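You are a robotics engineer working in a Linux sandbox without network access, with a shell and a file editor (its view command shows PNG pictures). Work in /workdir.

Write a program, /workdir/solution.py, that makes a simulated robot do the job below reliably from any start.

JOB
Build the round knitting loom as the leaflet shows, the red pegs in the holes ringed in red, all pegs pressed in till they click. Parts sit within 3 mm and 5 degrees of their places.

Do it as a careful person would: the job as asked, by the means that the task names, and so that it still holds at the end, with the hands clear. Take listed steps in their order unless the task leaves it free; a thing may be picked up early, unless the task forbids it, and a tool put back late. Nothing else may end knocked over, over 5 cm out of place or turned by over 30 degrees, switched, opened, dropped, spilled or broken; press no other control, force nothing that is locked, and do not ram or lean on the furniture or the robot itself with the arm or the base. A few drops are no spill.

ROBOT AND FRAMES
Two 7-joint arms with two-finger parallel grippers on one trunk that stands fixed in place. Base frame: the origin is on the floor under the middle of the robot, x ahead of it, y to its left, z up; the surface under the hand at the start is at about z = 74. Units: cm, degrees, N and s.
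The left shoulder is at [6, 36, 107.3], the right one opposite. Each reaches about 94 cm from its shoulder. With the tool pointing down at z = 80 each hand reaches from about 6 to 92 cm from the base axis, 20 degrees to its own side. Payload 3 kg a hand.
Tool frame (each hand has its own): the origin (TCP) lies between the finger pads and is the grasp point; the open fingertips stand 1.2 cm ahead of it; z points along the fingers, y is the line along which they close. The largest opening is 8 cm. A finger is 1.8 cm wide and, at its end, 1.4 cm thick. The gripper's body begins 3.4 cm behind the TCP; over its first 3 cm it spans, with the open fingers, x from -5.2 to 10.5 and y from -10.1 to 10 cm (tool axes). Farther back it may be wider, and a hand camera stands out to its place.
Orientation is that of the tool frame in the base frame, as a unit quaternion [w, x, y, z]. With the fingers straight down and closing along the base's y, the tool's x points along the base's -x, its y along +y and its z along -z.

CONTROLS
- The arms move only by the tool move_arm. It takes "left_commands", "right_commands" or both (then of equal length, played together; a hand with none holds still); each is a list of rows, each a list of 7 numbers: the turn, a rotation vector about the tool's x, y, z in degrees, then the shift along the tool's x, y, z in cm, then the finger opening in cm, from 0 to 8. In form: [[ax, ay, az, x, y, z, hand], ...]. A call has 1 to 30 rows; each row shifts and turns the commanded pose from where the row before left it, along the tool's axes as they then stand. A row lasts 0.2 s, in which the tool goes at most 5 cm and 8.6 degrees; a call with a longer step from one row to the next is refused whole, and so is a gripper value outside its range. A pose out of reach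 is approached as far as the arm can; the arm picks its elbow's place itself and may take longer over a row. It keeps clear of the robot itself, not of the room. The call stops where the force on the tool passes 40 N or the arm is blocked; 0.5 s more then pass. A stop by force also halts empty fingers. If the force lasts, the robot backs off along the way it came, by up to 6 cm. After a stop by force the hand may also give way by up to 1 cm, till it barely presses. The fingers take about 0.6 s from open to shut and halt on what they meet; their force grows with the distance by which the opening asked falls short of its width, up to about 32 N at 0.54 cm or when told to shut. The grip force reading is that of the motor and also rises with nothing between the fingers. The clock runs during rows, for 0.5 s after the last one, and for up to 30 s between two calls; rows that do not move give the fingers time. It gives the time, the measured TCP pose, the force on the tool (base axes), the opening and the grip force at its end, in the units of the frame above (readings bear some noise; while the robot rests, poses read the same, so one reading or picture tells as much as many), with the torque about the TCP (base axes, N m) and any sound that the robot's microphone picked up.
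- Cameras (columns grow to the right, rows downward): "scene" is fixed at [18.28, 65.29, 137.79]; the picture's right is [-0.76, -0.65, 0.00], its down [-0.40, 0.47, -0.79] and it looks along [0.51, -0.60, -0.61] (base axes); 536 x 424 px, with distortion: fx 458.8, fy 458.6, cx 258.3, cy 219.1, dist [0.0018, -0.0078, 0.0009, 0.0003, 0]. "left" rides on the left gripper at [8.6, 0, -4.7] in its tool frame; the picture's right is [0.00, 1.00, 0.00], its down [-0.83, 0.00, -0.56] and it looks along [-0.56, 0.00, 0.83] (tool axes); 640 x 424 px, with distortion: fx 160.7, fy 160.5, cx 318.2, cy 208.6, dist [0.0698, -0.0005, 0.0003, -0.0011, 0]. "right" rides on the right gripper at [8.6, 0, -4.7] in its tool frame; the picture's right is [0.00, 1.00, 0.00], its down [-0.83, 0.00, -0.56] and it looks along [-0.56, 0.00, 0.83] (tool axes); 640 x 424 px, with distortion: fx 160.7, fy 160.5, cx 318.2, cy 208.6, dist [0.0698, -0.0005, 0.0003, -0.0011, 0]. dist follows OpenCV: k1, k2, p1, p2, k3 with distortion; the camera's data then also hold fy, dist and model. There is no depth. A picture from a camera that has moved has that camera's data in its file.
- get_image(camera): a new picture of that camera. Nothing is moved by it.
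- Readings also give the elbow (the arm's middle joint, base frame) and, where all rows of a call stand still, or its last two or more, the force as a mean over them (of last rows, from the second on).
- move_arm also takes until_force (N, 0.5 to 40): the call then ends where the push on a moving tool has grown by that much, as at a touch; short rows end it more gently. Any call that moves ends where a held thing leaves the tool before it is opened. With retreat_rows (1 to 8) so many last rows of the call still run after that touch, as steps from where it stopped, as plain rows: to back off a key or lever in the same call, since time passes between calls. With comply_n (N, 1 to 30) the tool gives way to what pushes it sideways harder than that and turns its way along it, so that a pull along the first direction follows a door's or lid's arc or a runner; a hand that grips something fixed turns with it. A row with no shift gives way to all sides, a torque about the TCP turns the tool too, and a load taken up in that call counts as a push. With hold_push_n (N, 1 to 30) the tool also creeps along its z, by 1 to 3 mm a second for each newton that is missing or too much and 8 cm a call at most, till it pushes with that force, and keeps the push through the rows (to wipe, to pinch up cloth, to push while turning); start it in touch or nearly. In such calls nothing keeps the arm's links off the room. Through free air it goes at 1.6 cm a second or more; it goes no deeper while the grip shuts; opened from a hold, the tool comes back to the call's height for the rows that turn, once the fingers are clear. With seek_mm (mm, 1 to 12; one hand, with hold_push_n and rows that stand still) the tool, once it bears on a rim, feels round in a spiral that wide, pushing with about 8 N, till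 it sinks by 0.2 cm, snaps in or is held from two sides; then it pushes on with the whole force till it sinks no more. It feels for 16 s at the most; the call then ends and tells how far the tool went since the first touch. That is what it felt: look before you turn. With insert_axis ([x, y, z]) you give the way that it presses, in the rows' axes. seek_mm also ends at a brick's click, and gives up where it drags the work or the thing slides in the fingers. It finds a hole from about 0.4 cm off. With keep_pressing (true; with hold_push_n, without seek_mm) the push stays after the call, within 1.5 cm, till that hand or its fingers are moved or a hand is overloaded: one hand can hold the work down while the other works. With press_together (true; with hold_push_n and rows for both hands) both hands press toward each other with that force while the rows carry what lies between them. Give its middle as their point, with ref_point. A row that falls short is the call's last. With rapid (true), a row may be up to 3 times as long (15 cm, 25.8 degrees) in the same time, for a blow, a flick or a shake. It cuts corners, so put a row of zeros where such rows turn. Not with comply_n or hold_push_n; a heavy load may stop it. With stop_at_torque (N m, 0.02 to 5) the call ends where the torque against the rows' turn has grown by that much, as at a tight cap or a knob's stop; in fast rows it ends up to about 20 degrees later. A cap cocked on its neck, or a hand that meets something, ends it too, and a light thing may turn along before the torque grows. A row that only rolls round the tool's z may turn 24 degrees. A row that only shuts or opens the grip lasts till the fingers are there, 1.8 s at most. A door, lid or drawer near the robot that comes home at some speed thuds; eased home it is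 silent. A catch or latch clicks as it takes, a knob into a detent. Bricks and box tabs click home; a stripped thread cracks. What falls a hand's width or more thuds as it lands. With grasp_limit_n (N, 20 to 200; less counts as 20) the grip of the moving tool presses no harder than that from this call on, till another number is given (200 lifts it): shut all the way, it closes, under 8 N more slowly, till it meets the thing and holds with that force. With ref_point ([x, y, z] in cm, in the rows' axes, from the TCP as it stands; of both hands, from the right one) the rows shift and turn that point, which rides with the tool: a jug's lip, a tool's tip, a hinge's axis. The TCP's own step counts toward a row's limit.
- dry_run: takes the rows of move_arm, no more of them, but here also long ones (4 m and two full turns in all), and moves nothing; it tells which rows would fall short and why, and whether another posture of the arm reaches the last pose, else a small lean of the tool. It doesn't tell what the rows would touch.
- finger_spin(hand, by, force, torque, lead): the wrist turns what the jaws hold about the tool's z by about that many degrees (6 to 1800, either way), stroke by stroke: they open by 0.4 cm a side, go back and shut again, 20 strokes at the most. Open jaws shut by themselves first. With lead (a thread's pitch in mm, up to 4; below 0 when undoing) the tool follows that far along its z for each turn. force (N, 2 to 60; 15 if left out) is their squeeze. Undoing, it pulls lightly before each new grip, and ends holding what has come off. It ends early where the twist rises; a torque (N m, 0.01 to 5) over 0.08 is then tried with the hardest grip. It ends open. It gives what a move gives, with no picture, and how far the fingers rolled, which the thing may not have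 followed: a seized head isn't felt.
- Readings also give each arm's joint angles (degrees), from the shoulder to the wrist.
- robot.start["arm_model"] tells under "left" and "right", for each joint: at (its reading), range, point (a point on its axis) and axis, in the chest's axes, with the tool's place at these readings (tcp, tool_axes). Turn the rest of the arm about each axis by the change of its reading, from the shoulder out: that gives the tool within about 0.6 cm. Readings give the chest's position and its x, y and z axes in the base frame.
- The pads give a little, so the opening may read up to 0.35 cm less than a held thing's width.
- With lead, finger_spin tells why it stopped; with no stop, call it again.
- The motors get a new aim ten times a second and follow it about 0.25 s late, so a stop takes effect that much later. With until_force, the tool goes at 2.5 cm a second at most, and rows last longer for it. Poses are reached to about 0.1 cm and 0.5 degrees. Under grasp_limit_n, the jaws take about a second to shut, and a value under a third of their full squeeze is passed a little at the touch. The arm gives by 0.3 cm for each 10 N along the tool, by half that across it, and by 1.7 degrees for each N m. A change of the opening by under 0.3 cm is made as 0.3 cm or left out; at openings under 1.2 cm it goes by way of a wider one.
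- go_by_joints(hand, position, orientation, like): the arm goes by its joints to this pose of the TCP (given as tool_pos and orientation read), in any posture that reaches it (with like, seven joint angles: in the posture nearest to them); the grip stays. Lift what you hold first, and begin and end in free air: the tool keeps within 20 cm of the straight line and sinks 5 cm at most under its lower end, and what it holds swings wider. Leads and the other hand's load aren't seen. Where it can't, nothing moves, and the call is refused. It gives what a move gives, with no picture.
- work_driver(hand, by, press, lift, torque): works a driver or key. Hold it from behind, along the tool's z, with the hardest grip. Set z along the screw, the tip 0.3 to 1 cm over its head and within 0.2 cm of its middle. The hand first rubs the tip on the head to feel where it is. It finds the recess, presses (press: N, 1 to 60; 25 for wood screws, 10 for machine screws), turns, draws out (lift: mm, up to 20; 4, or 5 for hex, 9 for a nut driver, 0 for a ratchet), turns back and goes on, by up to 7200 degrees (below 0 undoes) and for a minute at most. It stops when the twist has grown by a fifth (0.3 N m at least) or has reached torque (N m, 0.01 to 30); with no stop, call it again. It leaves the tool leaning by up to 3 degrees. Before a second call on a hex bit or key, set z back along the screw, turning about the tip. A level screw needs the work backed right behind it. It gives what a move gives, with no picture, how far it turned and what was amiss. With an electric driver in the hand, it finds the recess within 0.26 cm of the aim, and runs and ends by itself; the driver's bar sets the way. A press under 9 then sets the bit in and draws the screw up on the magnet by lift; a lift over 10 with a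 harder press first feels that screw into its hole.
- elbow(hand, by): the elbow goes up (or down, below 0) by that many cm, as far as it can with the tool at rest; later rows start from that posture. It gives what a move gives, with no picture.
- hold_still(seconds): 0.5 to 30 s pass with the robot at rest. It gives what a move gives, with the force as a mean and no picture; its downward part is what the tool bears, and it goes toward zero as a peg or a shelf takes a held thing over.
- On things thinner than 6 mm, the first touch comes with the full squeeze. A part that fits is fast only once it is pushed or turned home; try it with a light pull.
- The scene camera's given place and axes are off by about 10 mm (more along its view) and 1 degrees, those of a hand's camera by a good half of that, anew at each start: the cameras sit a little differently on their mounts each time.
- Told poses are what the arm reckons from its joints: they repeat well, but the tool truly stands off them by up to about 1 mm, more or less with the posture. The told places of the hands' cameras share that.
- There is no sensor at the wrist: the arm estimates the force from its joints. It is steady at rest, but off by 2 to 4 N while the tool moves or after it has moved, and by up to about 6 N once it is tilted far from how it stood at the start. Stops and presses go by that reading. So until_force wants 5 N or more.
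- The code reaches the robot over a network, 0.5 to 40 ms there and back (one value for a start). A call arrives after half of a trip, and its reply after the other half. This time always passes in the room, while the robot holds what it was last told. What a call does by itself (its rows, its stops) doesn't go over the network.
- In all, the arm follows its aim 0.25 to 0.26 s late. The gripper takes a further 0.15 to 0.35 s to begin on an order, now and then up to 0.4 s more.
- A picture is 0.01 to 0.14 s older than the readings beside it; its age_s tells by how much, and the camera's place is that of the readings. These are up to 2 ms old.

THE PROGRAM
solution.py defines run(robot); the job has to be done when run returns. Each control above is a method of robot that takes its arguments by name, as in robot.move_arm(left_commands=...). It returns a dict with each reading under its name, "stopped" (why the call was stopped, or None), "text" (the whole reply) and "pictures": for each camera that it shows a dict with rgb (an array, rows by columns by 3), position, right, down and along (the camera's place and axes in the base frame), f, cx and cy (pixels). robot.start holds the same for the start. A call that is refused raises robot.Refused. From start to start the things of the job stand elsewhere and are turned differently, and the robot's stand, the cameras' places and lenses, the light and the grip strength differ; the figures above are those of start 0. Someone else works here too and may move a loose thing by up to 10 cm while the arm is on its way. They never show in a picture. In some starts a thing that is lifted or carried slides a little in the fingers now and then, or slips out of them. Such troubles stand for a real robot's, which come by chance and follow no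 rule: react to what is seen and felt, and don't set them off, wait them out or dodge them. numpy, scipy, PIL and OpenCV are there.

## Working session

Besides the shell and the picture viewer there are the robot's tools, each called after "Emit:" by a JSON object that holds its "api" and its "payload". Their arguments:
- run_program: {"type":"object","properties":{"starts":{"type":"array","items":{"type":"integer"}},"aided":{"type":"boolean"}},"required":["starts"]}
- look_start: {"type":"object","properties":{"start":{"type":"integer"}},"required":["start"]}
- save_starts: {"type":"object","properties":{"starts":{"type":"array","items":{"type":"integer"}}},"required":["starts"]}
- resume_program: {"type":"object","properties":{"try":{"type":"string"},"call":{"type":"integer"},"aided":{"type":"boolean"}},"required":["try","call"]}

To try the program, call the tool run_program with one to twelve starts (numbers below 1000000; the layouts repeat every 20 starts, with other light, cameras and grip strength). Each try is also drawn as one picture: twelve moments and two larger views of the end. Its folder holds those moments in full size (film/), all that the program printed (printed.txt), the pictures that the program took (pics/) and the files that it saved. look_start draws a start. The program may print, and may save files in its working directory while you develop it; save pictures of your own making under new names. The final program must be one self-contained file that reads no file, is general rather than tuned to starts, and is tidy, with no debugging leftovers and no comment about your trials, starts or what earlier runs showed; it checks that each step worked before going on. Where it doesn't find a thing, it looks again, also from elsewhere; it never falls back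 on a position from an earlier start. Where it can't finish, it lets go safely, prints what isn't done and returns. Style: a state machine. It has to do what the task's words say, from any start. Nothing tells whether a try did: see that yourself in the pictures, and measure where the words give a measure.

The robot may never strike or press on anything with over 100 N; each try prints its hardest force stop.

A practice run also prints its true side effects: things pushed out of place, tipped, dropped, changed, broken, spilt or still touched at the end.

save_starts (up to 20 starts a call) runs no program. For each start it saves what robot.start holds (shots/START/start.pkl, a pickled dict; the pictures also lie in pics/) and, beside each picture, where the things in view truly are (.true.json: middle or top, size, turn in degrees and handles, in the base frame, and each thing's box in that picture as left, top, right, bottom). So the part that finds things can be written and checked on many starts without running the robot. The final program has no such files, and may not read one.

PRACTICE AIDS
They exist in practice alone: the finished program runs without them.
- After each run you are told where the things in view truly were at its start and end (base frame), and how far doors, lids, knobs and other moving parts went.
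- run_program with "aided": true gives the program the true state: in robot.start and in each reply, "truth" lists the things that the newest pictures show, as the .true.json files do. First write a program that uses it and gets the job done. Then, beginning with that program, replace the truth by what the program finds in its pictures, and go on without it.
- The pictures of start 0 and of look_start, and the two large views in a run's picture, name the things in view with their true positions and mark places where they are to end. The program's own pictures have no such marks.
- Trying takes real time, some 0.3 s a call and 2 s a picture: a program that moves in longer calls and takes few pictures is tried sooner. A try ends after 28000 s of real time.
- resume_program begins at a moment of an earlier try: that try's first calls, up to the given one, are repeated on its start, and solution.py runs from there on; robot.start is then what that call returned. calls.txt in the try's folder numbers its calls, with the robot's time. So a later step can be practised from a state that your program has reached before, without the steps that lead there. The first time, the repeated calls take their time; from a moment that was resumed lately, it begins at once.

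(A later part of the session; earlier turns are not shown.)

```bash
cd /workdir && cat src/d3_pegs.py src/e_arm.py src/f_bench.py
```

```text
def peg_edges():
    """Points on the edges that a peg shows to an eye along +x, and the directions across these edges.

    A peg's frame has its origin on top of the head, and its z points from the tip to the head.
    """
    rows = [(0.0, 0.53, angle, -0.2, 1.0) for angle in (140, 165, 195, 220)]
    rows += [(0.0, 0.53, angle, 0.2, -1.0) for angle in (-40, -15, 15, 40)]
    rows += [(0.42, 0.8, angle, 0.2, -1.0) for angle in (-35, -12, 12, 35)]
    rows += [(PEG_LENGTH, 0.27, angle, 1.0, -1.0) for angle in (-50, -30, -10, 10, 30, 50)]
    sides = [(0.15, 0.63, 100, 0.7), (0.28, 0.72, 100, 0.7), (0.42, 0.8, 85, 0.0), (0.58, 0.73, 75, -0.4),
             (3.8, 0.65, 87, 0.0), (4.0, 0.65, 87, 0.0), (4.1, 0.65, 50, -1.0), (4.1, 0.65, 62, -1.0)]
    sides += [(depth, 0.4, 88, 0.0) for depth in (5.0, 5.4, 5.8, 6.2)]
    rows += [(depth, radius, sign * angle, 1.0, rise) for depth, radius, angle, rise in sides for sign in (-1, 1)]
    depth, radius, angle, outward, rise = np.array(rows).T
    return polar(radius, angle, -depth), polar(outward, angle, rise)


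def edge_contrast(view, pivot, steps, width):
    """How well the picture shows a peg's edges, from 0 to 1, for each step away from a pose of its grip point."""
    facing = turn((0, 0, bearing(carry(inverse(pivot), view.eye))))
    points, directions = (array @ facing.T for array in peg_edges())
    points = points + PEG_GRIP_DEPTH * UP
    across = view.project(carry(pivot, points + 0.05 * directions)) - view.project(carry(pivot, points))
    across *= width / (norm(across)[:, None] + 1e-9)
    pixels = view.project(carry(pivot, points @ turn(-steps[:, 3:]) + steps[:, None, :3]))

    def change(way):
        first, second = (cv2.remap(view.tone, np.float32(pixels + sign * way), None, cv2.INTER_LINEAR)
                         for sign in (-1, 1))
        return norm((first - second) * (2.5, 2.5, 1.0))

    edge = change(across)
    return np.mean(edge / (0.3 + edge + change(across[:, ::-1] * (1, -1))), axis=1)


def fit_peg(views, start, leeway, usual):
    """Moves a peg's pose until its edges meet the pictures; gives the pose and their contrast.

    leeway and usual tell how far it can be off, and how far it mostly is, along and about its axes.
    """
    pivot, best = start @ frame(-PEG_GRIP_DEPTH * UP), np.zeros(6)
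    scatter = np.random.default_rng(0).uniform(-1, 1, (6, 4000, 6))
    for level_, draws in enumerate(scatter):
        steps = best + draws * np.abs(draws) ** 0.5 * leeway * 0.55 ** level_
        contrast = np.mean([edge_contrast(view, pivot, steps, max(2.0 - 0.3 * level_, 1.2)) for view in views], axis=0)
        winner = np.argmax(contrast - 0.012 * np.log1p((steps / usual) ** 2).sum(1))
        best = steps[winner]
    return nudged(pivot, best) @ frame(PEG_GRIP_DEPTH * UP), contrast[winner]


def peg_pixels(view, colour):
    """Where a picture has the colour of a peg, thin lines left out."""
    red_green, green_blue, light = np.moveaxis(cv2.blur(view.tone, (3, 3)), -1, 0)
    white = (green_blue < -0.24) & (np.abs(red_green - 0.6 * green_blue - 0.025) < 0.08) & (light > -0.05)
    return cv2.morphologyEx(np.float32(red_green > 0.4 if colour == "red" else white), cv2.MORPH_OPEN, np.ones((3, 3)))


def carve(views, colour, near, reach):
    """The clouds of points that have a peg's colour in all the pictures that show them, the largest first."""
    cell = 0.25
    space = np.array([square_grid(reach, cell) + (*near[:2], z) for z in np.arange(TABLE_Z + 0.3, SEATED_PEG_TOP, cell)])
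    sightings, doubts = 0, 0
    for view in views:
        coloured, seen = view.sample(np.vstack(space), peg_pixels(view, colour))
        sightings, doubts = sightings + seen, doubts + (seen & (coloured < 0.5))
    solid = ((sightings >= 2) & (doubts == 0)).reshape(space.shape[:3])
    labels, count = ndimage.label(ndimage.binary_dilation(solid, iterations=2))
    clouds = [space[solid & (labels == label + 1)] for label in range(count)]
    return sorted((cloud for cloud in clouds if 100 < len(cloud) < 2500), key=len, reverse=True)


def peg_in_cloud(views, cloud):
    """The pose, with x upward, of the peg that a cloud of points outlines, and the contrast of its edges."""
    middle = cloud.mean(0)
    axis = np.linalg.svd(cloud - middle, full_matrices=False)[2][0]
    fits = []
    for head in (axis, -axis):
        start = frame(middle + 2.7 * head, turn(swing(UP, head)))
        fits.append(fit_peg(views, start, (0.8, 0.8, 1.2, 16, 16, 0), (1, 1, 1, 10, 10, 1)))
    peg, contrast = max(fits, key=lambda entry: entry[1])
    print('   cloud', len(cloud), np.round(middle, 1), np.round(axis, 2), [round(float(c), 2) for _, c in fits], np.round(carry(peg, -3.25 * UP), 2), np.round(peg[:3, 2], 2))  #D
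    return peg @ level(0, 0, 0, bearing(peg[2, :2])), contrast
# ---------------------------------------------------------------- arms

def spare_reach(side, pose):
    """How much farther the arm could stretch at this tool pose."""
    flange = pose[:3, 3] - WRIST_ALONG * pose[:3, 2] - SHOULDER[side]
    along = flange @ pose[:3, 2]
    aside = math.sqrt(max(flange @ flange - along ** 2, 0.0))
    return ARM_LENGTH - math.hypot(along, aside - WRIST_ASIDE)


def twist_of(side, pose, near=None):
    """The tool's yaw against the arm's heading, unwrapped into the wrist's range."""
    if near is None:
        near = sum(TWIST_RANGE[side]) / 2
    heading = bearing(pose[:3, 3] - WRIST_ALONG * pose[:3, 2] - SHOULDER[side])
    return near + wrap(tilt_and_yaw(pose)[1] - heading - near)


def spare_twist(side, pose):
    low, high = TWIST_RANGE[side]
    twist = twist_of(side, pose)
    return min(twist - low, high - twist)


def hand_points(opening):
    """Points on the hand's surface in the tool frame, with a little room around the body."""
    parts = [sheet((-5.2, 3.5), (-10.3, 10.3), 1.0, -3.0), sheet((3.5, 10.7), (-2.2, 2.2), 1.0, -3.0)]
    parts += [rectangle(4.4, 10.3, 1.5) + (-0.8, 0, z) for z in (-5.0, -7.5, -10.0)]
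    parts += [rectangle(3.6, 2.2, 1.5) + (7.1, 0, z) for z in (-5.0, -7.0)]
    parts += [circle(6.0, 16, z) for z in (-13.0, -17.0, -21.0, -26.0)]
    for z, thickness in ((1.2, 1.4), (0.0, 1.6), (-1.2, 1.9), (-2.1, 2.3)):
        finger = sheet((-0.9, 0.9), (opening / 2, opening / 2 + thickness), 0.6, z)
        parts += [finger, finger * (1, -1, 1)]
    return np.vstack(parts)


class Arm:
    """One arm with its gripper and camera; keeps track of the commanded pose and of the part in the hand."""

    def __init__(self, robot, side):
        self.robot, self.side = robot, side
        self.mount, self.calibrated = np.zeros(6), False
        self.part = self.in_hand = None
        self.clicks = 0
        self.read(robot.start)
        self.aim, self.opening = self.pose, min(self.gap, 8.0)
        self.table_tone = table_tone(View(robot.start["pictures"][side], self.pose[:3, 3], self.gap, self.mount))
        self.rest = frame((38.0, 1.42 * SHOULDER[side][1], 102.0), tool_axes(0.55 * SHOULDER[side][1]))

    def read(self, reply):
        w, x, y, z = reply[f"{self.side}_orientation"]
        self.pose = frame(reply[f"{self.side}_tool_pos"], Rotation.from_quat([x, y, z, w]).as_matrix())
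        self.gap = reply[f"{self.side}_finger_gap"]
        self.force = np.array(reply[f"{self.side}_ft_force"], float)
        self.stopped = bool(reply.get("stopped"))
        self.clicks += any(sound in str(reply.get("heard")) for sound in ("snap", "click"))

    def look(self):
        picture = self.robot.get_image(camera=self.side)["pictures"][self.side]
        return View(picture, self.pose[:3, 3], self.gap, self.mount, self.table_tone)

    def reaches(self, pose, spare=0.8):
        return spare_reach(self.side, pose) > spare and spare_twist(self.side, pose) > 8

    def holds(self, part):
        return self.opening == 0 and part.gaps[0] < self.gap < part.gaps[1]

    def carrying(self, pose):
        """The tool pose that brings the part in the hand to a pose."""
        return pose @ inverse(self.in_hand)

    def height_over(self, pose):
        """How far the part in the hand is above a pose."""
        return (self.pose @ self.in_hand - pose)[2, 3]

    def send(self, rows, **options):
        """Plays rows; tells whether they ran to their end."""
        for first in range(0, len(rows), 30):
            part = [[*map(float, row), float(self.opening)] for row in rows[first:first + 30]]
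            self.read(self.robot.move_arm(**{f"{self.side}_commands": part}, **options))
            if self.stopped:
                print('   stopped', self.side, self.robot.log[-1][2]['stopped'][11:75], np.round(self.pose[:3, 3], 2), self.force, self.gap)  #D
                self.aim = self.pose
                return False
        return True

    def path(self, start, end, pace):
        """Poses along a straight line, with the wrist turning the way that its range allows."""
        (tilt0, yaw0), (tilt1, yaw1) = tilt_and_yaw(start), tilt_and_yaw(end)
        twist = twist_of(self.side, end) - twist_of(self.side, start)
        spin = twist + wrap(yaw1 - yaw0 - twist)
        shift = end[:3, 3] - start[:3, 3]
        count = max(1, math.ceil(norm(shift) / pace), math.ceil((abs(spin) + norm(tilt1 - tilt0)) / 8.0))
        return [frame(start[:3, 3] + s * shift, turn(tilt0 + s * (tilt1 - tilt0)) @ tool_axes(yaw0 + s * spin))
                for s in np.arange(1, count + 1) / count]

    def rows_through(self, poses, pace):
        rows, at = [], self.aim
        for pose in poses:
            for following in self.path(at, pose, pace):
                step = inverse(at) @ following
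                rows.append([*turn_vector(step), *step[:3, 3]])
                at = following
            rows.append(STILL)
        return rows

    def move(self, *poses, pace=4.0, opening=None, **options):
        """Moves through the poses; tells whether the tool got to the last one."""
        if opening is not None:
            self.opening = opening
        if not self.send(self.rows_through(poses, pace), **options):
            return False
        miss = inverse(poses[-1]) @ self.pose
        arrived = norm(miss[:3, 3]) < 0.3 and norm(turn_vector(miss)) < 1.2
        share = 0.25 if arrived else 1.0 if norm(self.force) < 5 else 0.0
        self.aim = nudged(poses[-1], share * np.r_[miss[:3, 3], turn_vector(miss)])
        return arrived

    def rise(self, height, pace=1.0):
        self.move(shifted(self.pose, height * UP), pace=pace)

    def seek(self):
        """Feels round for the hole or the dowels under the part in the hand."""
        self.send([STILL] * 3, hold_push_n=8, seek_mm=5, insert_axis=(-self.pose[2, :3]).tolist())
        self.aim = self.pose

    def grip(self, opening):
        self.opening = opening
        self.send([STILL])

    def release(self, opening):
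        """Takes the load off the arm, then opens the fingers."""
        if norm(self.force) > 5:
            self.move(self.pose)
        self.grip(opening)
        self.part = None




# ---------------------------------------------------------------- what is known of the table

RIM_TOP = sector(RIM_RADII, RIM_HALF_ANGLE, 0.3) - (HOLE_CIRCLE, 0, 0)
PEG_HEAD = np.vstack([circle(0.75, 16), circle(0.35, 6)])

# A part: how wide the fingers open for it, the gaps that they show when they hold it, and points on it.
Part = collections.namedtuple("Part", "opening gaps body")
RING = Part(7.2, (4.5, 5.4), sector(RING_RADII, 180, 0.35))
RIM = Part(5.3, (3.5, 4.4), np.vstack([RIM_TOP[::2], RIM_TOP[::2] - RIM_HEIGHT * UP]))
PEG = Part(2.8, (1.0, 1.7), np.vstack([circle(0.65 if depth < PEG_LENGTH - PEG_STEM else 0.4, 6, -depth)
                                       for depth in np.linspace(0, PEG_LENGTH, 20)]))

Stray = collections.namedtuple("Stray", "colour pose")

HOLDER_PLACES = np.array([(HOLDER_PITCH * x, HOLDER_PITCH * y, HOLDER_PEG_TOP - HOLDER_Z)
                          for x in (-1.5, -0.5, 0.5, 1.5) for y in (-1.5, -0.5, 0.5, 1.5)])
LOOM_PLACES = polar(HOLE_CIRCLE, HOLE_ANGLES, SEATED_PEG_TOP - RING_Z)
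DOWEL_TOPS = polar(HOLE_CIRCLE, 22.5 + 45 * np.arange(8), 1.2)
RIM_ENDS = np.array([RIM_MARKS[0].place, RIM_MARKS[-1].place])
RIM_SEATS = [level(*polar(HOLE_CIRCLE, 90 * quarter, RIM_HEIGHT), 90 * quarter) for quarter in range(4)]


def colour_for(hole):
    """Each rim has the red ring round its first hole."""
    return "white" if hole % 4 else "red"


def head_mark(top, colour):
    return Mark(top - HEAD_DEPTH * UP, 0.8, red_shade if colour == "red" else white_shade)


class Relief:
    """The height of the highest thing at each place on the table."""

    CELL, CORNER, SHAPE = 0.2, np.array([20.0, -80.0]), (550, 850)

    def __init__(self, points):
        self.heights = np.full(self.SHAPE, TABLE_Z, np.float32)
        np.maximum.at(self.heights, self.cells(points), points[:, 2])
        self.heights = cv2.dilate(self.heights, np.ones((3, 3), np.uint8))

    def cells(self, points):
        cells = np.clip(np.round((points[..., :2] - self.CORNER) / self.CELL), 0, np.array(self.SHAPE) - 1)
        return cells[..., 0].astype(int), cells[..., 1].astype(int)

    def clearance(self, pose, points):
        points = carry(pose, points)
        return np.min(points[:, 2] - self.heights[self.cells(points)])

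    def in_sight(self, eye, point):
        ray = (eye - point) / norm(eye - point)
        return self.clearance(np.eye(4), point + np.outer(np.arange(1.5, norm(eye - point), 0.4), ray)) > 0

    def room(self, points, height):
        """How far the points are from anything that rises above a height."""
        free = np.uint8(self.heights < height)
        return self.CELL * cv2.distanceTransform(free, cv2.DIST_L2, 5)[self.cells(points)]


class Bench:
    """Where the things on the table are, and how far the loom is built."""

    def __init__(self):
        self.edge = self.leaflet = self.mat = self.holder = self.loom = None
        self.loose_rims, self.strays = [], []
        self.stock = dict.fromkeys(range(16))
        self.rims, self.pegs, self.clicked = set(), set(), set()

    def phase(self):
        return "rims" if len(self.rims) < 4 else "pegs"

    def seat(self, quarter):
        return self.loom @ RIM_SEATS[quarter]

    def off_seat(self, rim, quarter):
        """How far a rim's outer holes are from where they belong on a quarter."""
        return norm(carry(rim, RIM_ENDS) - carry(self.seat(quarter), RIM_ENDS)).max()

    def in_loom(self, hole, yaw=0.0):
        return level(*carry(self.loom, LOOM_PLACES[hole]), yaw)

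    def in_holder(self, place, yaw=0.0):
        return level(*carry(self.holder, HOLDER_PLACES[place]), yaw)

    def forget_stock(self):
        """Counts every place of the holder as taken, by a peg of unknown colour."""
        self.stock = dict.fromkeys(range(16))

    def next_hole(self, colour):
        return min(hole for hole in range(16) if hole not in self.pegs and colour_for(hole) == colour)

    def wanted(self):
        """How many pegs of each colour the loom still lacks."""
        return collections.Counter(colour_for(hole) for hole in range(16) if hole not in self.pegs)

    def missing(self):
        """The colours of which the holder has too few, red first."""
        return sorted(self.wanted() - collections.Counter(self.stock.values()))

    def leaflet_points(self):
        if self.leaflet is None:
            return np.zeros((0, 3))
        points = sheet((-1.0, 26.0), (-LEAFLET_HALF_WIDTH - 1, LEAFLET_HALF_WIDTH + 1), 0.35)
        points[:, 2] = np.minimum((points[:, 0] + 1) / math.tan(math.radians(LEAFLET_LEAN)), 30.0)
        return carry(self.leaflet, points)

    def relief(self, loom=True, but=None, but_place=None):
        """The heights of all that is known, but for one loose part or one place of the holder."""
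        clouds = [self.leaflet_points()] + [carry(rim, RIM_TOP) for rim in self.loose_rims if rim is not but]
        clouds += [carry(stray.pose, PEG.body) for stray in self.strays if stray is not but]
        for slab, (length, width) in ((self.mat, MAT_HALF), (self.holder, HOLDER_HALF)):
            if slab is not None:
                clouds.append(carry(slab, sheet((-length, length), (-width, width), 0.35)))
        if self.holder is not None:
            clouds += [carry(self.in_holder(place), PEG_HEAD) for place in self.stock if place != but_place]
        if loom and self.loom is not None:
            clouds += [carry(self.loom, RING.body), carry(self.loom, DOWEL_TOPS)]
            clouds += [carry(self.seat(quarter), RIM_TOP) for quarter in self.rims]
            clouds += [carry(self.in_loom(hole), PEG_HEAD) for hole in self.pegs]
        return Relief(np.vstack(clouds))

    def loom_marks(self):
        marks = [RING_MARKS[hole] for hole in range(16) if hole // 4 not in self.rims]
        for quarter in self.rims:
            for mark, hole in zip(RIM_MARKS, (0, None, 1, 2, None, 3)):
                if hole is None or 4 * quarter + hole not in self.pegs:
                    marks.append(mark._replace(place=carry(RIM_SEATS[quarter], mark.place)))
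        return marks + [head_mark(LOOM_PLACES[hole], colour_for(hole)) for hole in self.pegs]

    def holder_marks(self):
        return [head_mark(top, self.stock[place]) if place in self.stock else Mark(top * (1, 1, 0), 0.43, hole_shade)
                for place, top in enumerate(HOLDER_PLACES)]

    def match(self, view, pose, marks):
        """Fits a level thing that is about where it was: its pose, and how many marks agree of those that should show."""
        relief = self.relief()
        places = carry(pose, [mark.place for mark in marks])
        steep = norm((view.eye - places)[:, :2]) < 2.2 * (view.eye - places)[:, 2]
        seen = view.sample(places[None])[1][0]
        marks = [mark for mark, place, good in zip(marks, places, steep & seen)
                 if good and relief.in_sight(view.eye, place)]
        fitted, agreeing = fit(view, pose, marks, (0.3, 0.3, 0.05, 0, 0, 2.0), (0.6, 0.3))
        print('   follow', agreeing, '/', len(marks), np.round(fitted[:3, 3], 2), round(bearing(fitted[:, 0]), 1))  #D
        return level(*fitted[:2, 3], pose[2, 3], bearing(fitted[:, 0])), agreeing, len(marks)

    def follow_loom(self, view):
        """Brings the loom's pose up to date; tells whether the picture bears it out."""
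        pose, agreeing, expected = self.match(view, self.loom, self.loom_marks())
        found = agreeing >= max(4, 0.5 * expected)
        self.loom = pose if found else self.loom
        return found

    def loom_is_gone(self, view):
        """Whether a picture that shows little of the loom speaks against its being where it was."""
        _, agreeing, expected = self.match(view, self.loom, self.loom_marks())
        return expected >= 5 and agreeing < 0.41 * expected

    def follow_holder(self, view):
        pose, agreeing, expected = self.match(view, self.holder, self.holder_marks())
        found = agreeing >= max(4, 0.5 * expected)
        self.holder = pose if found else self.holder
        return found

    def find_loom(self, view, near, reach):
        """Finds the loom anew, as far as it is built."""
        layers = mark_layers(self.loom_marks(), RING_Z)
        if self.rims:
            reds = [carry(RIM_SEATS[quarter], RIM_MARKS[0].place + circle(0.85, 8)) for quarter in self.rims]
            layers.append((RING_Z + RIM_HEIGHT, redness, np.vstack(reds), 0.2))
        alike = 22.5 if not self.rims else 90.0 if len(self.rims) == 4 and len(self.pegs) in (0, 4, 16) else 360.0
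        yaws = bearing(self.loom[:, 0]) + np.arange(-alike / 2, alike / 2, 1.5)
        score, x, y, yaw = search(view, layers, near, reach, yaws, 0.14)
        print('   find loom', round(score, 2), x, y, yaw)  #D
        before, self.loom = self.loom, level(x, y, RING_Z, yaw)
        if score < 0.5 or not self.follow_loom(view):
            self.loom = before
            return False
        if not self.rims:
            self.loom = along_grain([view], self.loom)
        return True

    def fit_loose_rim(self, view, guess):
        """Fits a rim that lies anyhow, but as flat on the mat or the table where its place and the picture allow."""
        slacks = (0.8, 0.45, 0.3)
        fits = [fit(view, guess, RIM_MARKS, (0.5, 0.5, 0.5, 5, 5, 3), slacks)]
        ray = fits[0][0][:3, 3] - view.eye
        for base, least, most in ((MAT_Z, 0.85, 1.0), (TABLE_Z, 0.0, 0.03)):
            flat = level(*(view.eye + ray * (base + RIM_HEIGHT - view.eye[2]) / ray[2]), bearing(fits[0][0][:, 0]))
            on_mat = np.all(np.abs(carry(inverse(self.mat) @ flat, RIM_TOP)[:, :2]) < MAT_HALF, axis=1)
            if least <= on_mat.mean() <= most and norm((flat - self.loom)[:2, 3]) > 17:
                fits.insert(0, fit(view, flat, RIM_MARKS, (0.5, 0.5, 0, 0, 0, 3), slacks))
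        return max(fits, key=lambda entry: entry[1])

    def note_rims(self, view, near, reach):
        """Brings the lists of the loose and the seated rims up to date with a picture."""
        relief = self.relief()
        for rim in find_rims(view, near, reach):
            away, quarter = min((self.off_seat(rim, quarter), quarter) for quarter in range(4))
            if away < 0.35:
                self.rims.add(quarter)
            elif (away > 1.5 or quarter not in self.rims) and relief.in_sight(view.eye, rim[:3, 3] + 6 * UP):
                rim, _ = self.fit_loose_rim(view, rim)
                self.loose_rims = [rim] + [other for other in self.loose_rims if norm((rim - other)[:3, 3]) > 3.5]

    def note_strays(self, views, near):
        """Adds the pegs that lie about near a place, as some pictures show them, to the list of the strays."""
        standing = [self.in_holder(place) for place in self.stock] + [self.in_loom(hole) for hole in self.pegs]
        for view in views:
            view.hide(self.leaflet_points()[::3], 8)
            for peg in standing:
                view.hide(carry(peg, np.vstack([PEG_HEAD, PEG.body[PEG.body[:, 2] > PEG_STEM - PEG_LENGTH]])), 3)
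            for quarter in self.rims:
                view.hide(carry(self.seat(quarter), RIM_MARKS[0].place + circle(0.85, 16)), 3)
        for colour in self.missing():
            for cloud in [cloud for cloud in carve(views, colour, near, 15) if cloud[:, 0].mean() > self.edge][:3]:
                pose, contrast = peg_in_cloud(views, cloud)
                if contrast > 0.44 and all(norm((pose - stray.pose)[:3, 3]) > 2.5 for stray in self.strays):
                    self.strays.append(Stray(colour, pose))


def find_holder(view, near, reach):
    """The pose of the peg holder, by its outline and then by its pegs and empty holes, or None."""
    slab = find_slab(view, HOLDER_HALF, HOLDER_Z, near, reach)
    if slab is None:
        return None
    layers = [(HOLDER_PEG_TOP - HEAD_DEPTH, any_head_evidence, HOLDER_PLACES, 1.0), (HOLDER_Z, hole_evidence, HOLDER_PLACES, 1.0)]
    score, x, y, yaw = search(view, layers, slab[:3, 3], 2.0, bearing(slab[:, 0]) + np.arange(-8, 8.1), 0.1)
    print('   holder', round(score, 2))  #D
    return level(x, y, HOLDER_Z, yaw)


def head_colour(view, pose, top):
    """The colour of the peg whose head is at a place, or None if no head shows there."""
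    tone, _ = view.sample(carry(pose, top + circle(0.3, 8))[None])
    colour = "red" if redness(tone).mean() > 0.5 else "white"
    bright = colour == "red" or whiteness(tone).mean() > 0.5
    return colour if bright and spot(view, pose, head_mark(top, colour), 0.35) is not None else None


def any_head_evidence(tone, cell):
    return np.maximum(disc_match(white_shade(tone), 0.8, cell), disc_match(red_shade(tone), 0.8, cell))


def mark_layers(marks, base):
    """Layers for a search, from the marks of a level thing."""
    groups = collections.defaultdict(list)
    for mark in marks:
        groups[round(mark.place[2], 1), hole_evidence if mark.shade is hole_shade else any_head_evidence].append(mark.place)
    return [(base + z, evidence, np.array(places), len(places) / len(marks)) for (z, evidence), places in groups.items()]
```

```bash
cd /workdir && cat src/g_plan.py
```

```text
# ---------------------------------------------------------------- planning

def viewpoint(arm, relief, target, height, back, turned=0.0):
    """A pose that puts the camera above a target and behind it, as near as the arm can."""
    hand, heading = hand_points(arm.opening), bearing(target - SHOULDER[arm.side])
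    options = itertools.product(range(0, 37, 2), (0, 20, -20, 40, -40), (0, 5, 10))
    for farther, swerve, higher in sorted(options, key=lambda option: option[0] + abs(option[1]) / 4 + option[2]):
        yaw = heading + turned + swerve
        axes = tool_axes(yaw, CAMERA_TILT - 8 - math.degrees(math.atan2(back + farther, height + higher)))
        pose = frame(target + polar(-back - farther, yaw, height + higher) - axes @ CAMERA_PLACE, axes)
        if arm.reaches(pose, 1.5) and relief.clearance(pose, hand) > 2.5:
            return pose
    return None


def route(arm, relief, goal, points):
    """Poses that lead the hand up, across and down to a goal, within reach and without touching anything."""
    def raised(pose, z, back=0.0):
        return shifted(pose, (-back, 0, max(z - pose[2, 3], 0)))

    best = (-np.inf, None)
    for back, lift in sorted(itertools.product((0, 8, 16), range(0, 23, 2)), key=sum):
        z = min(arm.aim[2, 3], goal[2, 3]) + lift
        corners = [raised(arm.aim, z), raised(arm.aim, z, back), raised(goal, z, back), raised(goal, z)]
        room = min(min(relief.clearance(pose, points), spare_reach(arm.side, pose) + 0.3)
                   for start, end in zip(corners, corners[1:]) for pose in arm.path(start, end, 1.0))
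        best = max(best, (room, corners + [goal]), key=lambda entry: entry[0])
        if room > 0.6:
            break
    if best[0] <= 0.6: print('   tight route', round(best[0], 2))  #D
    poses = [arm.aim] + best[1]
    return [pose for before, pose in zip(poses, poses[1:]) if not np.allclose(before, pose)] or [goal]


def loom_site(bench):
    """The nearest place for the loom at which the arms can work on it, or None if it is at one."""
    centre = bench.loom[:3, 3]
    sites = centre + square_grid(24, 0.5).reshape(-1, 3)
    relief = bench.relief(loom=False)
    stretch = {side: norm((sites - shoulder)[:, :2]) + HOLE_CIRCLE - FLAT_REACH for side, shoulder in SHOULDER.items()}
    needs = {"rims": [stretch["left"], 20.3 - relief.room(sites, RING_Z + 4.0)],
             "pegs": [stretch["right"], 20.3 - relief.room(sites, SEATED_PEG_TOP + 0.8)]}
    trouble = sum(np.maximum(lack, 0) for lack in needs[bench.phase()])
    later = sum(np.maximum(lack, 0) for lack in needs["pegs"])
    fits = (relief.room(sites, TABLE_Z + 0.5) > RING_RADII[1] + 2.0) & (sites[:, 0] > bench.edge + RING_RADII[1] + 0.5)
    way = relief.room(centre + np.linspace(0, 1, 12)[:, None, None] * (sites - centre), TABLE_Z + 0.5)
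    fits &= way.min(0) >= min(RING_RADII[1] + 0.5, way[0, 0] - 0.2)
    cost = 30 * trouble + 4 * later + norm(sites - centre) + 1e3 * ~fits
    best, here = cost.argmin(), len(sites) // 2
    gain = trouble[here] - trouble[best] if fits[best] else 0.0
    print('   site', bench.phase(), np.round(sites[best], 1), 'trouble', np.round([trouble[here], trouble[best], later[here], later[best]], 1), fits[best])  #D
    return sites[best] if gain > (2.5 if bench.pegs else 0.5) else None


def plan_slide(arm, bench, site):
    """A grip across the ring's wall that is free and in reach all along the way to a site."""
    relief, around = bench.relief(), bench.relief(loom=False)
    hand, way = hand_points(RING.opening), site - bench.loom[:3, 3]
    options = []
    for angle, flip, lean in itertools.product(range(0, 360, 15), (90, -90), (0, 12, -12)):
        pose = frame(bench.loom[:3, 3] + polar(np.mean(RING_RADII), angle, 0.15), tool_axes(angle + flip, lean))
        poses = [shifted(pose, share * way) for share in np.linspace(0, 1, 8)]
        free = relief.clearance(pose, hand) > 0.2 and all(around.clearance(pose, hand) > 0.2 for pose in poses)
        if free and all(arm.reaches(pose) for pose in poses):
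            ahead = polar(1.0, angle) @ way / norm(way)
            options.append((abs(lean) / 10 - ahead + abs(twist_of(arm.side, pose)) / 200, pose))
    return min(options, key=lambda option: option[0])[1] if options else None


RimGrip = collections.namedtuple("RimGrip", "cost first settled")


def rim_grips():
    """Ways to hold a rim across its wall, the plainest first, as tool poses in the rim's frame.

    The fingers shut at the first pose, which may be rolled; the rim then settles squarely between them.
    A grip is awkward if it is far from plain, or if the camera sees the rim's holes at too flat an angle.
    """
    stances = [*itertools.product(range(-40, 41, 8), (0, 7, -7), [0.0]), *itertools.product((0, 8, -8), [0], [0.4])]
    grips = []
    for along, flip, (lean, roll, shallow) in itertools.product((0, 10, -10, 20, -20, 28, -28, 34, -34), (90, -90), stances):
        z = 0.3 + shallow - RIM_HEIGHT + 1.2 * math.cos(math.radians(lean)) + 0.9 * abs(math.sin(math.radians(lean)))
        place = polar(HOLE_CIRCLE - 0.03, along, z + abs(roll) * 0.03) - (HOLE_CIRCLE, 0, 0)
        settled = frame(place, tool_axes(along + flip, lean))
        eye = carry(settled, CAMERA_PLACE)
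        in_view = sum(norm(mark.place - eye) < 4 * eye[2] for mark in RIM_MARKS) >= 5
        cost = abs(along) / 10 + abs(lean) / 8 + abs(roll) / 2 + 3 * shallow + (0 if in_view else AWKWARD)
        grips.append(RimGrip(cost, nudged(settled, (0, 0, 0, roll, 0, 0)), settled))
    return sorted(grips, key=lambda grip: grip.cost)


def can_work(arm, relief, pose, hand):
    """Whether the hand gets to a pose from above, and away again.

    An empty hand plans with some slack, since a part never sits in the fingers quite as planned.
    """
    slack = 0.4 if arm.part else 0.0
    poses = [shifted(pose, rise * UP) for rise in (0.0, 2.0, 5.0)]
    return (all(arm.reaches(pose, 0.8 - slack) for pose in poses)
            and all(relief.clearance(pose, hand) > 0.1 - slack for pose in poses))


def plan_quarter(arm, bench, relief, grip):
    """The farthest free quarter on which a rim can be seated by a grip, or None."""
    quarters = sorted(set(range(4)) - bench.rims, key=lambda quarter: -bench.seat(quarter)[0, 3])
    hand = hand_points(RIM.opening)
    return next((quarter for quarter in quarters if can_work(arm, relief, bench.seat(quarter) @ grip, hand)), None)


def plan_rim(arm, bench):
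    """Which rim to take next and by which of the grips, or None; best is a grip that also seats it."""
    hand, relief, grips = hand_points(RIM.opening), bench.relief(), rim_grips()
    lowest, plan = np.inf, None
    on_loom = [rim for rim in bench.loose_rims if norm((rim - bench.loom)[:2, 3]) < 15 and rim[2, 3] > RING_Z + 0.6]
    rims = sorted(on_loom or bench.loose_rims, key=lambda rim: norm(rim[:3, 3] - SHOULDER[arm.side]))
    for order, rim in enumerate(rims):
        around = bench.relief(but=rim)
        for grip in itertools.takewhile(lambda grip: grip.cost + order / 2 < lowest, grips):
            if can_work(arm, around, rim @ grip.first, hand):
                quarter = plan_quarter(arm, bench, relief, grip.settled)
                onward = 20 if quarter is None else abs(twist_of(arm.side, bench.seat(quarter) @ grip.settled)
                                                        - twist_of(arm.side, rim @ grip.first)) / 300
                if grip.cost + order / 2 + onward < lowest:
                    lowest, plan = grip.cost + order / 2 + onward, (rim, grip)
    print('   plan rim', round(lowest, 1))  #D
    return plan


def plan_drag(arm, bench, rim):
    """A pose at which the shut fingertips rest on a rim, or None."""
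    relief, hand = bench.relief(but=rim), hand_points(0.0)
    heading = bearing(rim[:3, 3] - SHOULDER[arm.side])
    spots = carry(rim, polar(HOLE_CIRCLE, [0, 17, -17, 28, -28, 39, -39]) - (HOLE_CIRCLE, 0, 0))
    for spot_, lean, turned in itertools.product(spots, (0, 15, 30, 42), (180, 0, 90, -90, 45, -45, 135, -135)):
        pose = frame(spot_, tool_axes(heading + turned, lean)) @ frame((0.9 if lean else 0.0, 0, -1.2))
        if arm.reaches(pose, 0.5) and relief.clearance(pose, hand) > 0.5:
            return pose
    return None


def plan_rim_rest(arm, bench):
    """A free place on the mat at which the rim in the hand can be laid down, or None."""
    relief, hand = bench.relief(), hand_points(RIM.opening)
    footprint = np.vstack([RIM_TOP + (x, 0, -RIM_HEIGHT) for x in (-2.6, 0, 2.6)])
    sites = carry(bench.mat, sheet((-7, 9), (-2, 2), 2.0, RIM_HEIGHT))
    for yaw, site in itertools.product((0, 180, 30, -30, 150, -150, 60, -60, 120, -120, 90, -90), sites):
        rim = level(*site, bearing(bench.mat[:, 0]) + yaw)
        if relief.clearance(rim, footprint) > -0.1 and can_work(arm, relief, arm.carrying(rim), hand):
            return rim
    return None


def peg_yaws(arm, relief, top, grip, carrying):
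    """The yaws at which the hand can work on an upright peg, each with a cost.

    A peg that is to be taken should be in sight; one that is carried should have no other behind its tip.
    """
    hand, wide = hand_points(PEG.opening), hand_points(PEG.opening + 1.0)
    beside_tip = [(0, y, -depth) for y in (-0.9, -0.4, 0.4, 0.9) for depth in (4.5, 5.5, 6.5, 7.3)]
    costs = {}
    for yaw in range(0, 360, 10):
        peg = level(*top[:3, 3], yaw)
        if not can_work(arm, relief, peg @ grip, hand):
            continue
        raised = shifted(peg, PEG_HOVER * UP)
        eye = carry(raised @ grip, CAMERA_PLACE)
        if carrying:
            behind = [eye + ray * (peg[2, 3] - 4.0 - eye[2]) / ray[2] for ray in carry(raised, beside_tip) - eye]
            hidden = 3 * np.mean([not relief.in_sight(eye, point) for point in behind]) ** 0.5
        else:
            hidden = 2 * (not relief.in_sight(eye, peg[:3, 3]))
        twist = abs(twist_of(arm.side, peg @ grip) - twist_of(arm.side, arm.pose))
        cramped = int(relief.clearance(peg @ grip, wide) < 0.1) + int(spare_twist(arm.side, peg @ grip) < 25)
        costs[yaw] = hidden + cramped + twist / 200
    return costs


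def plan_peg(arm, bench, colour):
    """Which peg of the holder to take, at which yaw and by which grip, so that it also goes into its hole."""
    places = sorted((place for place in bench.stock if bench.stock[place] == colour),
                    key=lambda place: norm(bench.in_holder(place)[:3, 3] - SHOULDER[arm.side]))
    for lean in (0, 5, 9, 14, 20, 26):
        grip = frame(-PEG_GRIP_DEPTH * UP, tool_axes(0, lean))
        if peg_yaws(arm, bench.relief(), bench.in_loom(bench.next_hole(colour)), grip, True):
            for place in places:
                yaws = peg_yaws(arm, bench.relief(but_place=place), bench.in_holder(place), grip, False)
                if yaws:
                    print('   plan peg', colour, place, lean, min(yaws, key=yaws.get))  #D
                    return place, min(yaws, key=yaws.get), grip
    return None


def plan_stow(arm, bench, grip):
    """An empty place of the holder and a yaw at which a peg can be stood in it by a grip, or None."""
    relief, hand = bench.relief(), hand_points(PEG.opening)
    options = []
    for place, yaw in itertools.product(set(range(16)) - set(bench.stock), range(0, 360, 10)):
        pose = bench.in_holder(place, yaw) @ grip
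        if can_work(arm, relief, pose, hand):
            ahead = (pose[:3, 3] - SHOULDER[arm.side]) * (1, 1, 0)
            outward = pose[:3, 2] @ ahead / norm(ahead)
            options.append((abs(twist_of(arm.side, pose)) / 400 - outward, place, yaw))
    return min(options)[1:] if options else None


def plan_stray(arm, bench, stray):
    """A grip on a fallen peg by which it can also be stood in the holder, or None."""
    relief, hand = bench.relief(but=stray), hand_points(PEG.opening)
    options = itertools.product((0, 20, 35, 50, 60, 70, 78), range(-90, 91, 15), (2.2, 1.7, 3.0), (0.0, 0.25))
    for lean, roll, depth, shallow in sorted(options, key=lambda o: o[0] / 20 + abs(o[1]) / 15 + abs(o[2] - 2.2) + 4 * o[3]):
        out = (0.8 + shallow) * math.sin(math.radians(lean))
        grip = level(0, 0, -depth, roll) @ frame((out, 0, 0), tool_axes(0, lean))
        pose = stray.pose @ grip
        if pose[2, 2] < -0.7 and can_work(arm, relief, pose, hand) and plan_stow(arm, bench, grip):
            print('   plan stray', arm.side, lean, roll, depth, shallow)  #D
            return grip
    return None
```

```bash
cd /workdir && sed -n 1,330p src/h_job.py
```

```text
# ---------------------------------------------------------------- the state machine

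State = enum.Enum("State", """SURVEY CHOOSE CALIBRATE FIND_LOOM SLIDE_LOOM
                              FIND_RIMS PICK_RIM SEAT_RIM LAY_RIM DRAG_RIM
                              FIND_PEGS PICK_PEG SEAT_PEG PRESS_PEG FIND_STRAY PICK_STRAY STOW_PEG
                              INSPECT GIVE_UP FINISH END""")


class Job:
    """Each state is a method that does one step, checks it and names the next state."""

    def __init__(self, robot):
        self.robot = robot
        self.left, self.right = Arm(robot, "left"), Arm(robot, "right")
        self.arm = None
        self.bench = Bench()
        self.overview = None
        self.loom_lost = False
        self.sited = set()
        self.colour = self.spill = None
        self.searched = False
        self.presses = collections.Counter()
        self.visits = collections.Counter()

    def run(self):
        """Steps through the states; gives up when one comes round too often without the loom growing."""
        state, best = State.SURVEY, 0
        while state is not State.END:
            built = len(self.bench.rims) + len(self.bench.pegs)
            if built > best:
                best = built
                self.visits.clear()
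            self.visits[state] += 1
            if self.visits[state] > PATIENCE and state is not State.CHOOSE:
                state = State.GIVE_UP
            print(state.name)  #D
            try:
                state = getattr(self, state.name.lower())()
            except self.robot.Refused:
                print('   REFUSED', traceback.format_exc()[-300:])  #D
                state = {State.GIVE_UP: State.FINISH, State.FINISH: State.END}.get(state, State.GIVE_UP)
        self.report()

    def report(self):
        bench = self.bench
        undone = {"rims are not seated": 4 - len(bench.rims), "pegs are not in the loom": 16 - len(bench.pegs),
                  "pegs have not clicked": len(bench.pegs - bench.clicked)}
        lines = [f"{count} {what}" for what, count in undone.items() if count]
        print("Not done: " + "; ".join(lines) + "." if lines else "Done: the loom is built.")

    # ------------------------------------------------------------ helpers shared by the states

    def use(self, arm):
        """Makes an arm the working one, with the other out of its way."""
        if arm is not self.arm:
            self.arm = self.left if arm is self.right else self.right
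            self.travel(self.arm.rest)
            self.arm = arm
        return arm

    def swerve(self, state):
        """A direction to look from, another one each time that a state comes round."""
        return (0, 40, -40)[(self.visits[state] - 1) % 3]

    def places_around(self, *centres):
        """Places of the table at which to search, beginning where a part was last lost."""
        offsets = np.vstack([np.zeros(3), circle(16, 6)])
        places = [np.array([*centre[:2], MAT_Z]) + offset
                  for centre in (self.spill, *centres) if centre is not None for offset in offsets]
        return [place for place in places if 0 < place[0] - self.bench.edge < 44]

    def travel(self, goal, opening=None):
        """Takes the working hand and its part to a pose in free air; tells whether both got there."""
        arm = self.arm
        points = hand_points(max(arm.gap, opening or 0))
        if arm.part:
            points = np.vstack([points, carry(arm.in_hand, arm.part.body)])
        for _ in range(3):
            if arm.part and not arm.holds(arm.part):
                break
            if arm.move(*route(arm, self.bench.relief(), goal, points), opening=opening):
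                return not arm.part or arm.holds(arm.part)
            print('   travel missed', np.round(goal[:3, 3], 1), np.round(arm.pose[:3, 3], 1))  #D
            if arm.stopped:
                arm.rise(2.0)
        return False

    def look_at(self, target, height, back=4.0, turned=0.0):
        """A picture of a place from above, or None if the arm cannot get there."""
        arm = self.arm
        pose = viewpoint(arm, self.bench.relief(), np.asarray(target, float), height, back, turned)
        if pose is None or not self.travel(pose):
            return None
        view = arm.look()
        if arm.part:
            view.hide(carry(view.tool @ arm.in_hand, arm.part.body))
        return view

    def take(self, part, pose, way_in):
        """Comes down on a grip and shuts the fingers; tells whether they hold the part."""
        arm = self.arm
        arm.move(shifted(pose, way_in), pace=2.0, opening=part.opening, until_force=10)
        if not arm.stopped:
            arm.move(pose, pace=0.5, until_force=9)
        if norm((arm.pose - pose)[:3, 3]) < 0.3:
            arm.grip(0)
            print('   gripped', arm.gap, arm.force, np.round((arm.pose - pose)[:3, 3], 2))  #D
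            if arm.holds(part):
                arm.part = part
                return True
            arm.release(part.opening)
        arm.move(shifted(arm.pose, 2 * way_in), pace=2.0)
        return False

    def let_go(self, rise):
        self.arm.release(self.arm.part.opening)
        self.arm.rise(rise, pace=2.5)

    def lost_part(self):
        """Tells whether the part has slipped out of the fingers, and if so opens them."""
        if self.arm.holds(self.arm.part):
            return False
        print('   LOST')  #D
        self.spill, self.searched = self.arm.pose[:3, 3], False
        self.let_go(3.0)
        return True

    def stray_plan(self):
        """A fallen peg that can be taken, with the arm and the grip for it, or None."""
        plans = ((stray, arm, plan_stray(arm, self.bench, stray))
                 for stray in self.bench.strays for arm in (self.right, self.left))
        return next((plan for plan in plans if plan[2] is not None), None)

    def read_overview(self):
        """Finds the furniture and the bare ring in the picture of the whole table."""
        bench, view = self.bench, self.overview
        mat = find_slab(view, MAT_HALF, MAT_Z, np.array([70.0, 38.0]), 24)
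        holder = find_holder(view, np.array([70.0, -25.0]), 24)
        centre = find_ring(view, np.array([68.0, 5.0]), 28)
        if centre is None or mat is None or holder is None:
            return False
        bench.mat, bench.holder, bench.leaflet = mat, holder, find_leaflet(view)
        if not self.left.calibrated:
            bench.loom = frame(centre)
        kit = [carry(mat, rectangle(*MAT_HALF)), carry(holder, rectangle(*HOLDER_HALF)), centre + circle(9, 16)]
        bench.edge = find_table_edge(view, np.vstack(kit)[:, 0].min())
        print('   survey', bench.edge, [None if p is None else (np.round(p[:2, 3], 1), round(bearing(p[:, 0]))) for p in (bench.leaflet, bench.mat, bench.holder)])  #D
        return True

    def measure_rim(self):
        """Sees how the rim sits in the fingers; gives the picture and whether the rim showed in it."""
        arm = self.arm
        view = arm.look()
        rim, agreeing = fit(view, view.tool @ arm.in_hand, RIM_MARKS, (0.3, 0.4, 0.25, 2, 2, 3), (0.8, 0.4, 0.3))
        print('   held rim', agreeing, np.round(np.r_[(inverse(view.tool @ arm.in_hand) @ rim)[:3, 3], turn_vector(inverse(view.tool @ arm.in_hand) @ rim)], 2).tolist())  #D
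        if agreeing >= 4:
            arm.in_hand = inverse(view.tool) @ rim
        view.hide(carry(view.tool @ arm.in_hand, RIM.body))
        return view, agreeing >= 3

    def measure_peg(self):
        """Sees how the peg sits in the fingers, where it mostly slides lengthwise; gives the picture."""
        arm = self.arm
        view = arm.look()
        peg, contrast = fit_peg([view], view.tool @ arm.in_hand, (0.5, 0.15, 1.0, 1, 8, 0), (0.04, 0.1, 0.5, 0.5, 0.6, 1))
        change = inverse(view.tool @ arm.in_hand) @ peg  #D
        print('   held peg', round(contrast, 2), 'head', np.round(change[:3, 3], 2), 'tip', np.round(carry(change, (0, 0, -6.5)) + 6.5 * UP, 2))  #D
        arm.in_hand = inverse(view.tool) @ peg
        view.hide(carry(peg, PEG.body))
        return view

    def enter(self, home):
        """Lowers the peg's tip into the hole under a pose; tells whether it is in, else it is lifted again."""
        arm = self.arm
        arm.move(arm.carrying(shifted(home, 3.1 * UP)), pace=2.0)
        arm.aim = arm.pose
        arm.move(*(arm.carrying(shifted(home, up * UP)) for up in (2.9, 1.0)), pace=0.3, until_force=10)
        print('   entered', round(arm.height_over(home), 2), arm.force)  #D
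        if arm.height_over(home) > PEG_STEM - 0.7:
            arm.seek()
            print('   sought', round(arm.height_over(home), 2), arm.force, np.round((arm.pose @ arm.in_hand - home)[:2, 3], 2))  #D
        if arm.height_over(home) < PEG_STEM - 0.6 and arm.holds(PEG):
            return True
        arm.rise(3.0)
        return False

    # ------------------------------------------------------------ states: the table and the ring

    def survey(self):
        """Looks over the whole table."""
        arm = self.use(self.left)
        axes = tool_axes(0, -8)
        eye = np.array([40.0, 8.0 + 0.3 * self.swerve(State.SURVEY), 112.0])
        self.travel(frame(eye - axes @ CAMERA_PLACE, axes))
        self.overview = arm.look()
        return State.CHOOSE if self.read_overview() else State.SURVEY

    def choose(self):
        """Takes the steps in the leaflet's order."""
        bench = self.bench
        if not self.left.calibrated:
            return State.CALIBRATE
        if self.loom_lost:
            return State.FIND_LOOM
        if self.arm.part:
            return State.SEAT_PEG
        if bench.phase() not in self.sited:
            return State.SLIDE_LOOM
        if not self.right.calibrated:
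            return State.CALIBRATE
        if bench.phase() == "rims":
            counted = len(bench.rims) + len(bench.loose_rims) >= 4 or self.visits[State.FIND_RIMS] > 1
            return State.PICK_RIM if bench.loose_rims and counted else State.FIND_RIMS
        if any(self.presses[hole] < 2 for hole in bench.pegs - bench.clicked):
            return State.PRESS_PEG
        if not bench.wanted():
            return State.INSPECT
        if None in bench.stock.values():
            return State.FIND_PEGS
        at_hand = set(bench.wanted()) & set(bench.stock.values())
        if self.stray_plan():
            return State.PICK_STRAY
        if bench.missing() and not (self.searched and at_hand):
            return State.FIND_STRAY
        self.colour = min(at_hand)
        return State.PICK_PEG

    def calibrate(self):
        """Learns from the bare ring how a hand's camera sits, and where the ring is."""
        arm = self.use(self.right if self.left.calibrated else self.left)
        bench, views, poses = self.bench, [], []
        for turned, height, back in ((0, 20, 3), (65, 15, 8), (-65, 15, 8)):
            view = self.look_at(bench.loom[:3, 3], height, back, turned + self.swerve(State.CALIBRATE) / 4)
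            pose = view and sight_ring(view, bench.loom[:3, 3], bearing((poses or [bench.loom])[0][:, 0]))
            if pose is None:
                return State.SURVEY if arm is self.left else State.FIND_LOOM
            views.append(view)
            poses.append(pose)
        result = calibrate(views, poses)
        if result is None:
            return State.CALIBRATE
        arm.mount, ring = result
        arm.calibrated = True
        self.place_loom(along_grain(views, ring))
        if arm is self.left:
            self.overview.remount(arm.mount)
            self.read_overview()
        return State.CHOOSE

    def place_loom(self, pose):
        """Notes where the loom is; if it has been moved, its site has to be judged anew."""
        if norm((pose - self.bench.loom)[:3, 3]) > 1.0:
            self.sited.clear()
        self.bench.loom, self.loom_lost = pose, False

    def find_loom(self):
        """Looks for a loom that is no longer where it was."""
        arm, bench = self.use(self.arm if self.arm.calibrated else self.left), self.bench
        before = bench.loom
        for turned, offset in ((0, (0, 0, 0)), (40, (0, 9, 0)), (-40, (0, -9, 0)), (0, (-9, 0, 0))):
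            near = before[:3, 3] + offset
            view = self.look_at(near, 24, turned=turned + self.swerve(State.FIND_LOOM))
            if arm.part and self.lost_part():
                bench.forget_stock()
            if view and bench.find_loom(view, near, 14):
                found, bench.loom = bench.loom, before
                self.place_loom(found)
                return State.CHOOSE
        return State.FIND_LOOM

    def slide_loom(self):
        """Draws the loom to where the arms have reach and room for the next step, if it is not there."""
        bench = self.bench
        site = loom_site(bench) if bench.wanted() and self.visits[State.SLIDE_LOOM] < 6 else None
        pose = None if site is None else plan_slide(self.left, bench, site)
        if pose is None:
            self.sited.add(bench.phase())
            return State.CHOOSE
        arm, grip = self.use(self.left), inverse(bench.loom) @ pose
        if not self.travel(shifted(pose, 9 * UP), RING.opening):
            return State.SLIDE_LOOM
        if not bench.follow_loom(arm.look()) or not self.take(RING, bench.loom @ grip, 3.5 * UP):
            return State.FIND_LOOM
        start = arm.pose
        arm.move(shifted(bench.loom @ grip, site - bench.loom[:3, 3]), pace=1.0, until_force=20)
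        bench.loom = shifted(bench.loom, (arm.pose - start)[:3, 3] * (1, 1, 0))
        self.let_go(9.0)
        return State.SLIDE_LOOM if bench.follow_loom(arm.look()) else State.FIND_LOOM

    # ------------------------------------------------------------ states: the rims

    def find_rims(self):
        """Looks for the loose rims: on the mat first, then all round."""
        self.use(self.left)
        bench = self.bench
        bench.loose_rims = []
        places = [*carry(bench.mat, [(-5, 0, 0), (13, 0, 0)]), *self.places_around(bench.mat[:3, 3], bench.loom[:3, 3])]
        for count, place in enumerate(places):
            view = self.look_at(place, 19, turned=self.swerve(State.FIND_RIMS))
            if view:
                bench.note_rims(view, place, 16)
            if count and len(bench.loose_rims) + len(bench.rims) >= 4:
                break
        return State.CHOOSE

    def pick_rim(self):
        """Takes a loose rim; one that is held awkwardly is first laid down for a better grip."""
        arm, bench = self.use(self.left), self.bench
        plan = plan_rim(arm, bench)
        if plan is None or (plan[1].cost >= AWKWARD and self.visits[State.PICK_RIM] % 4 == 0):
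            return State.DRAG_RIM
        noted, grip = plan
        if not self.travel(shifted(noted @ grip.first, 6.5 * UP), RIM.opening):
            return State.FIND_RIMS
        view = arm.look()
        rim, agreeing = bench.fit_loose_rim(view, noted)
        bench.loose_rims = [other for other in bench.loose_rims if other is not noted]
        print('   rim at', agreeing, np.round(rim[:3, 3], 2), np.round(rim[:3, 2], 2), round(bearing(rim[:, 0])), 'grip', grip.cost, np.round(grip.first[:3, 3], 1), np.round(tilt_and_yaw(grip.first)[0]))  #D
        if agreeing < (5 if grip.cost < AWKWARD else 4):
            bench.note_rims(view, noted[:3, 3], 12)
            return State.CHOOSE
        if not self.take(RIM, rim @ grip.first, 2.6 * rim[:3, 2]):
            return State.FIND_RIMS
        arm.in_hand = inverse(grip.settled)
        if grip.cost >= AWKWARD and self.visits[State.LAY_RIM] < 3:
            return State.LAY_RIM
        if not self.measure_rim()[1] and self.visits[State.PICK_RIM] < 3:
            self.let_go(6.0)
```

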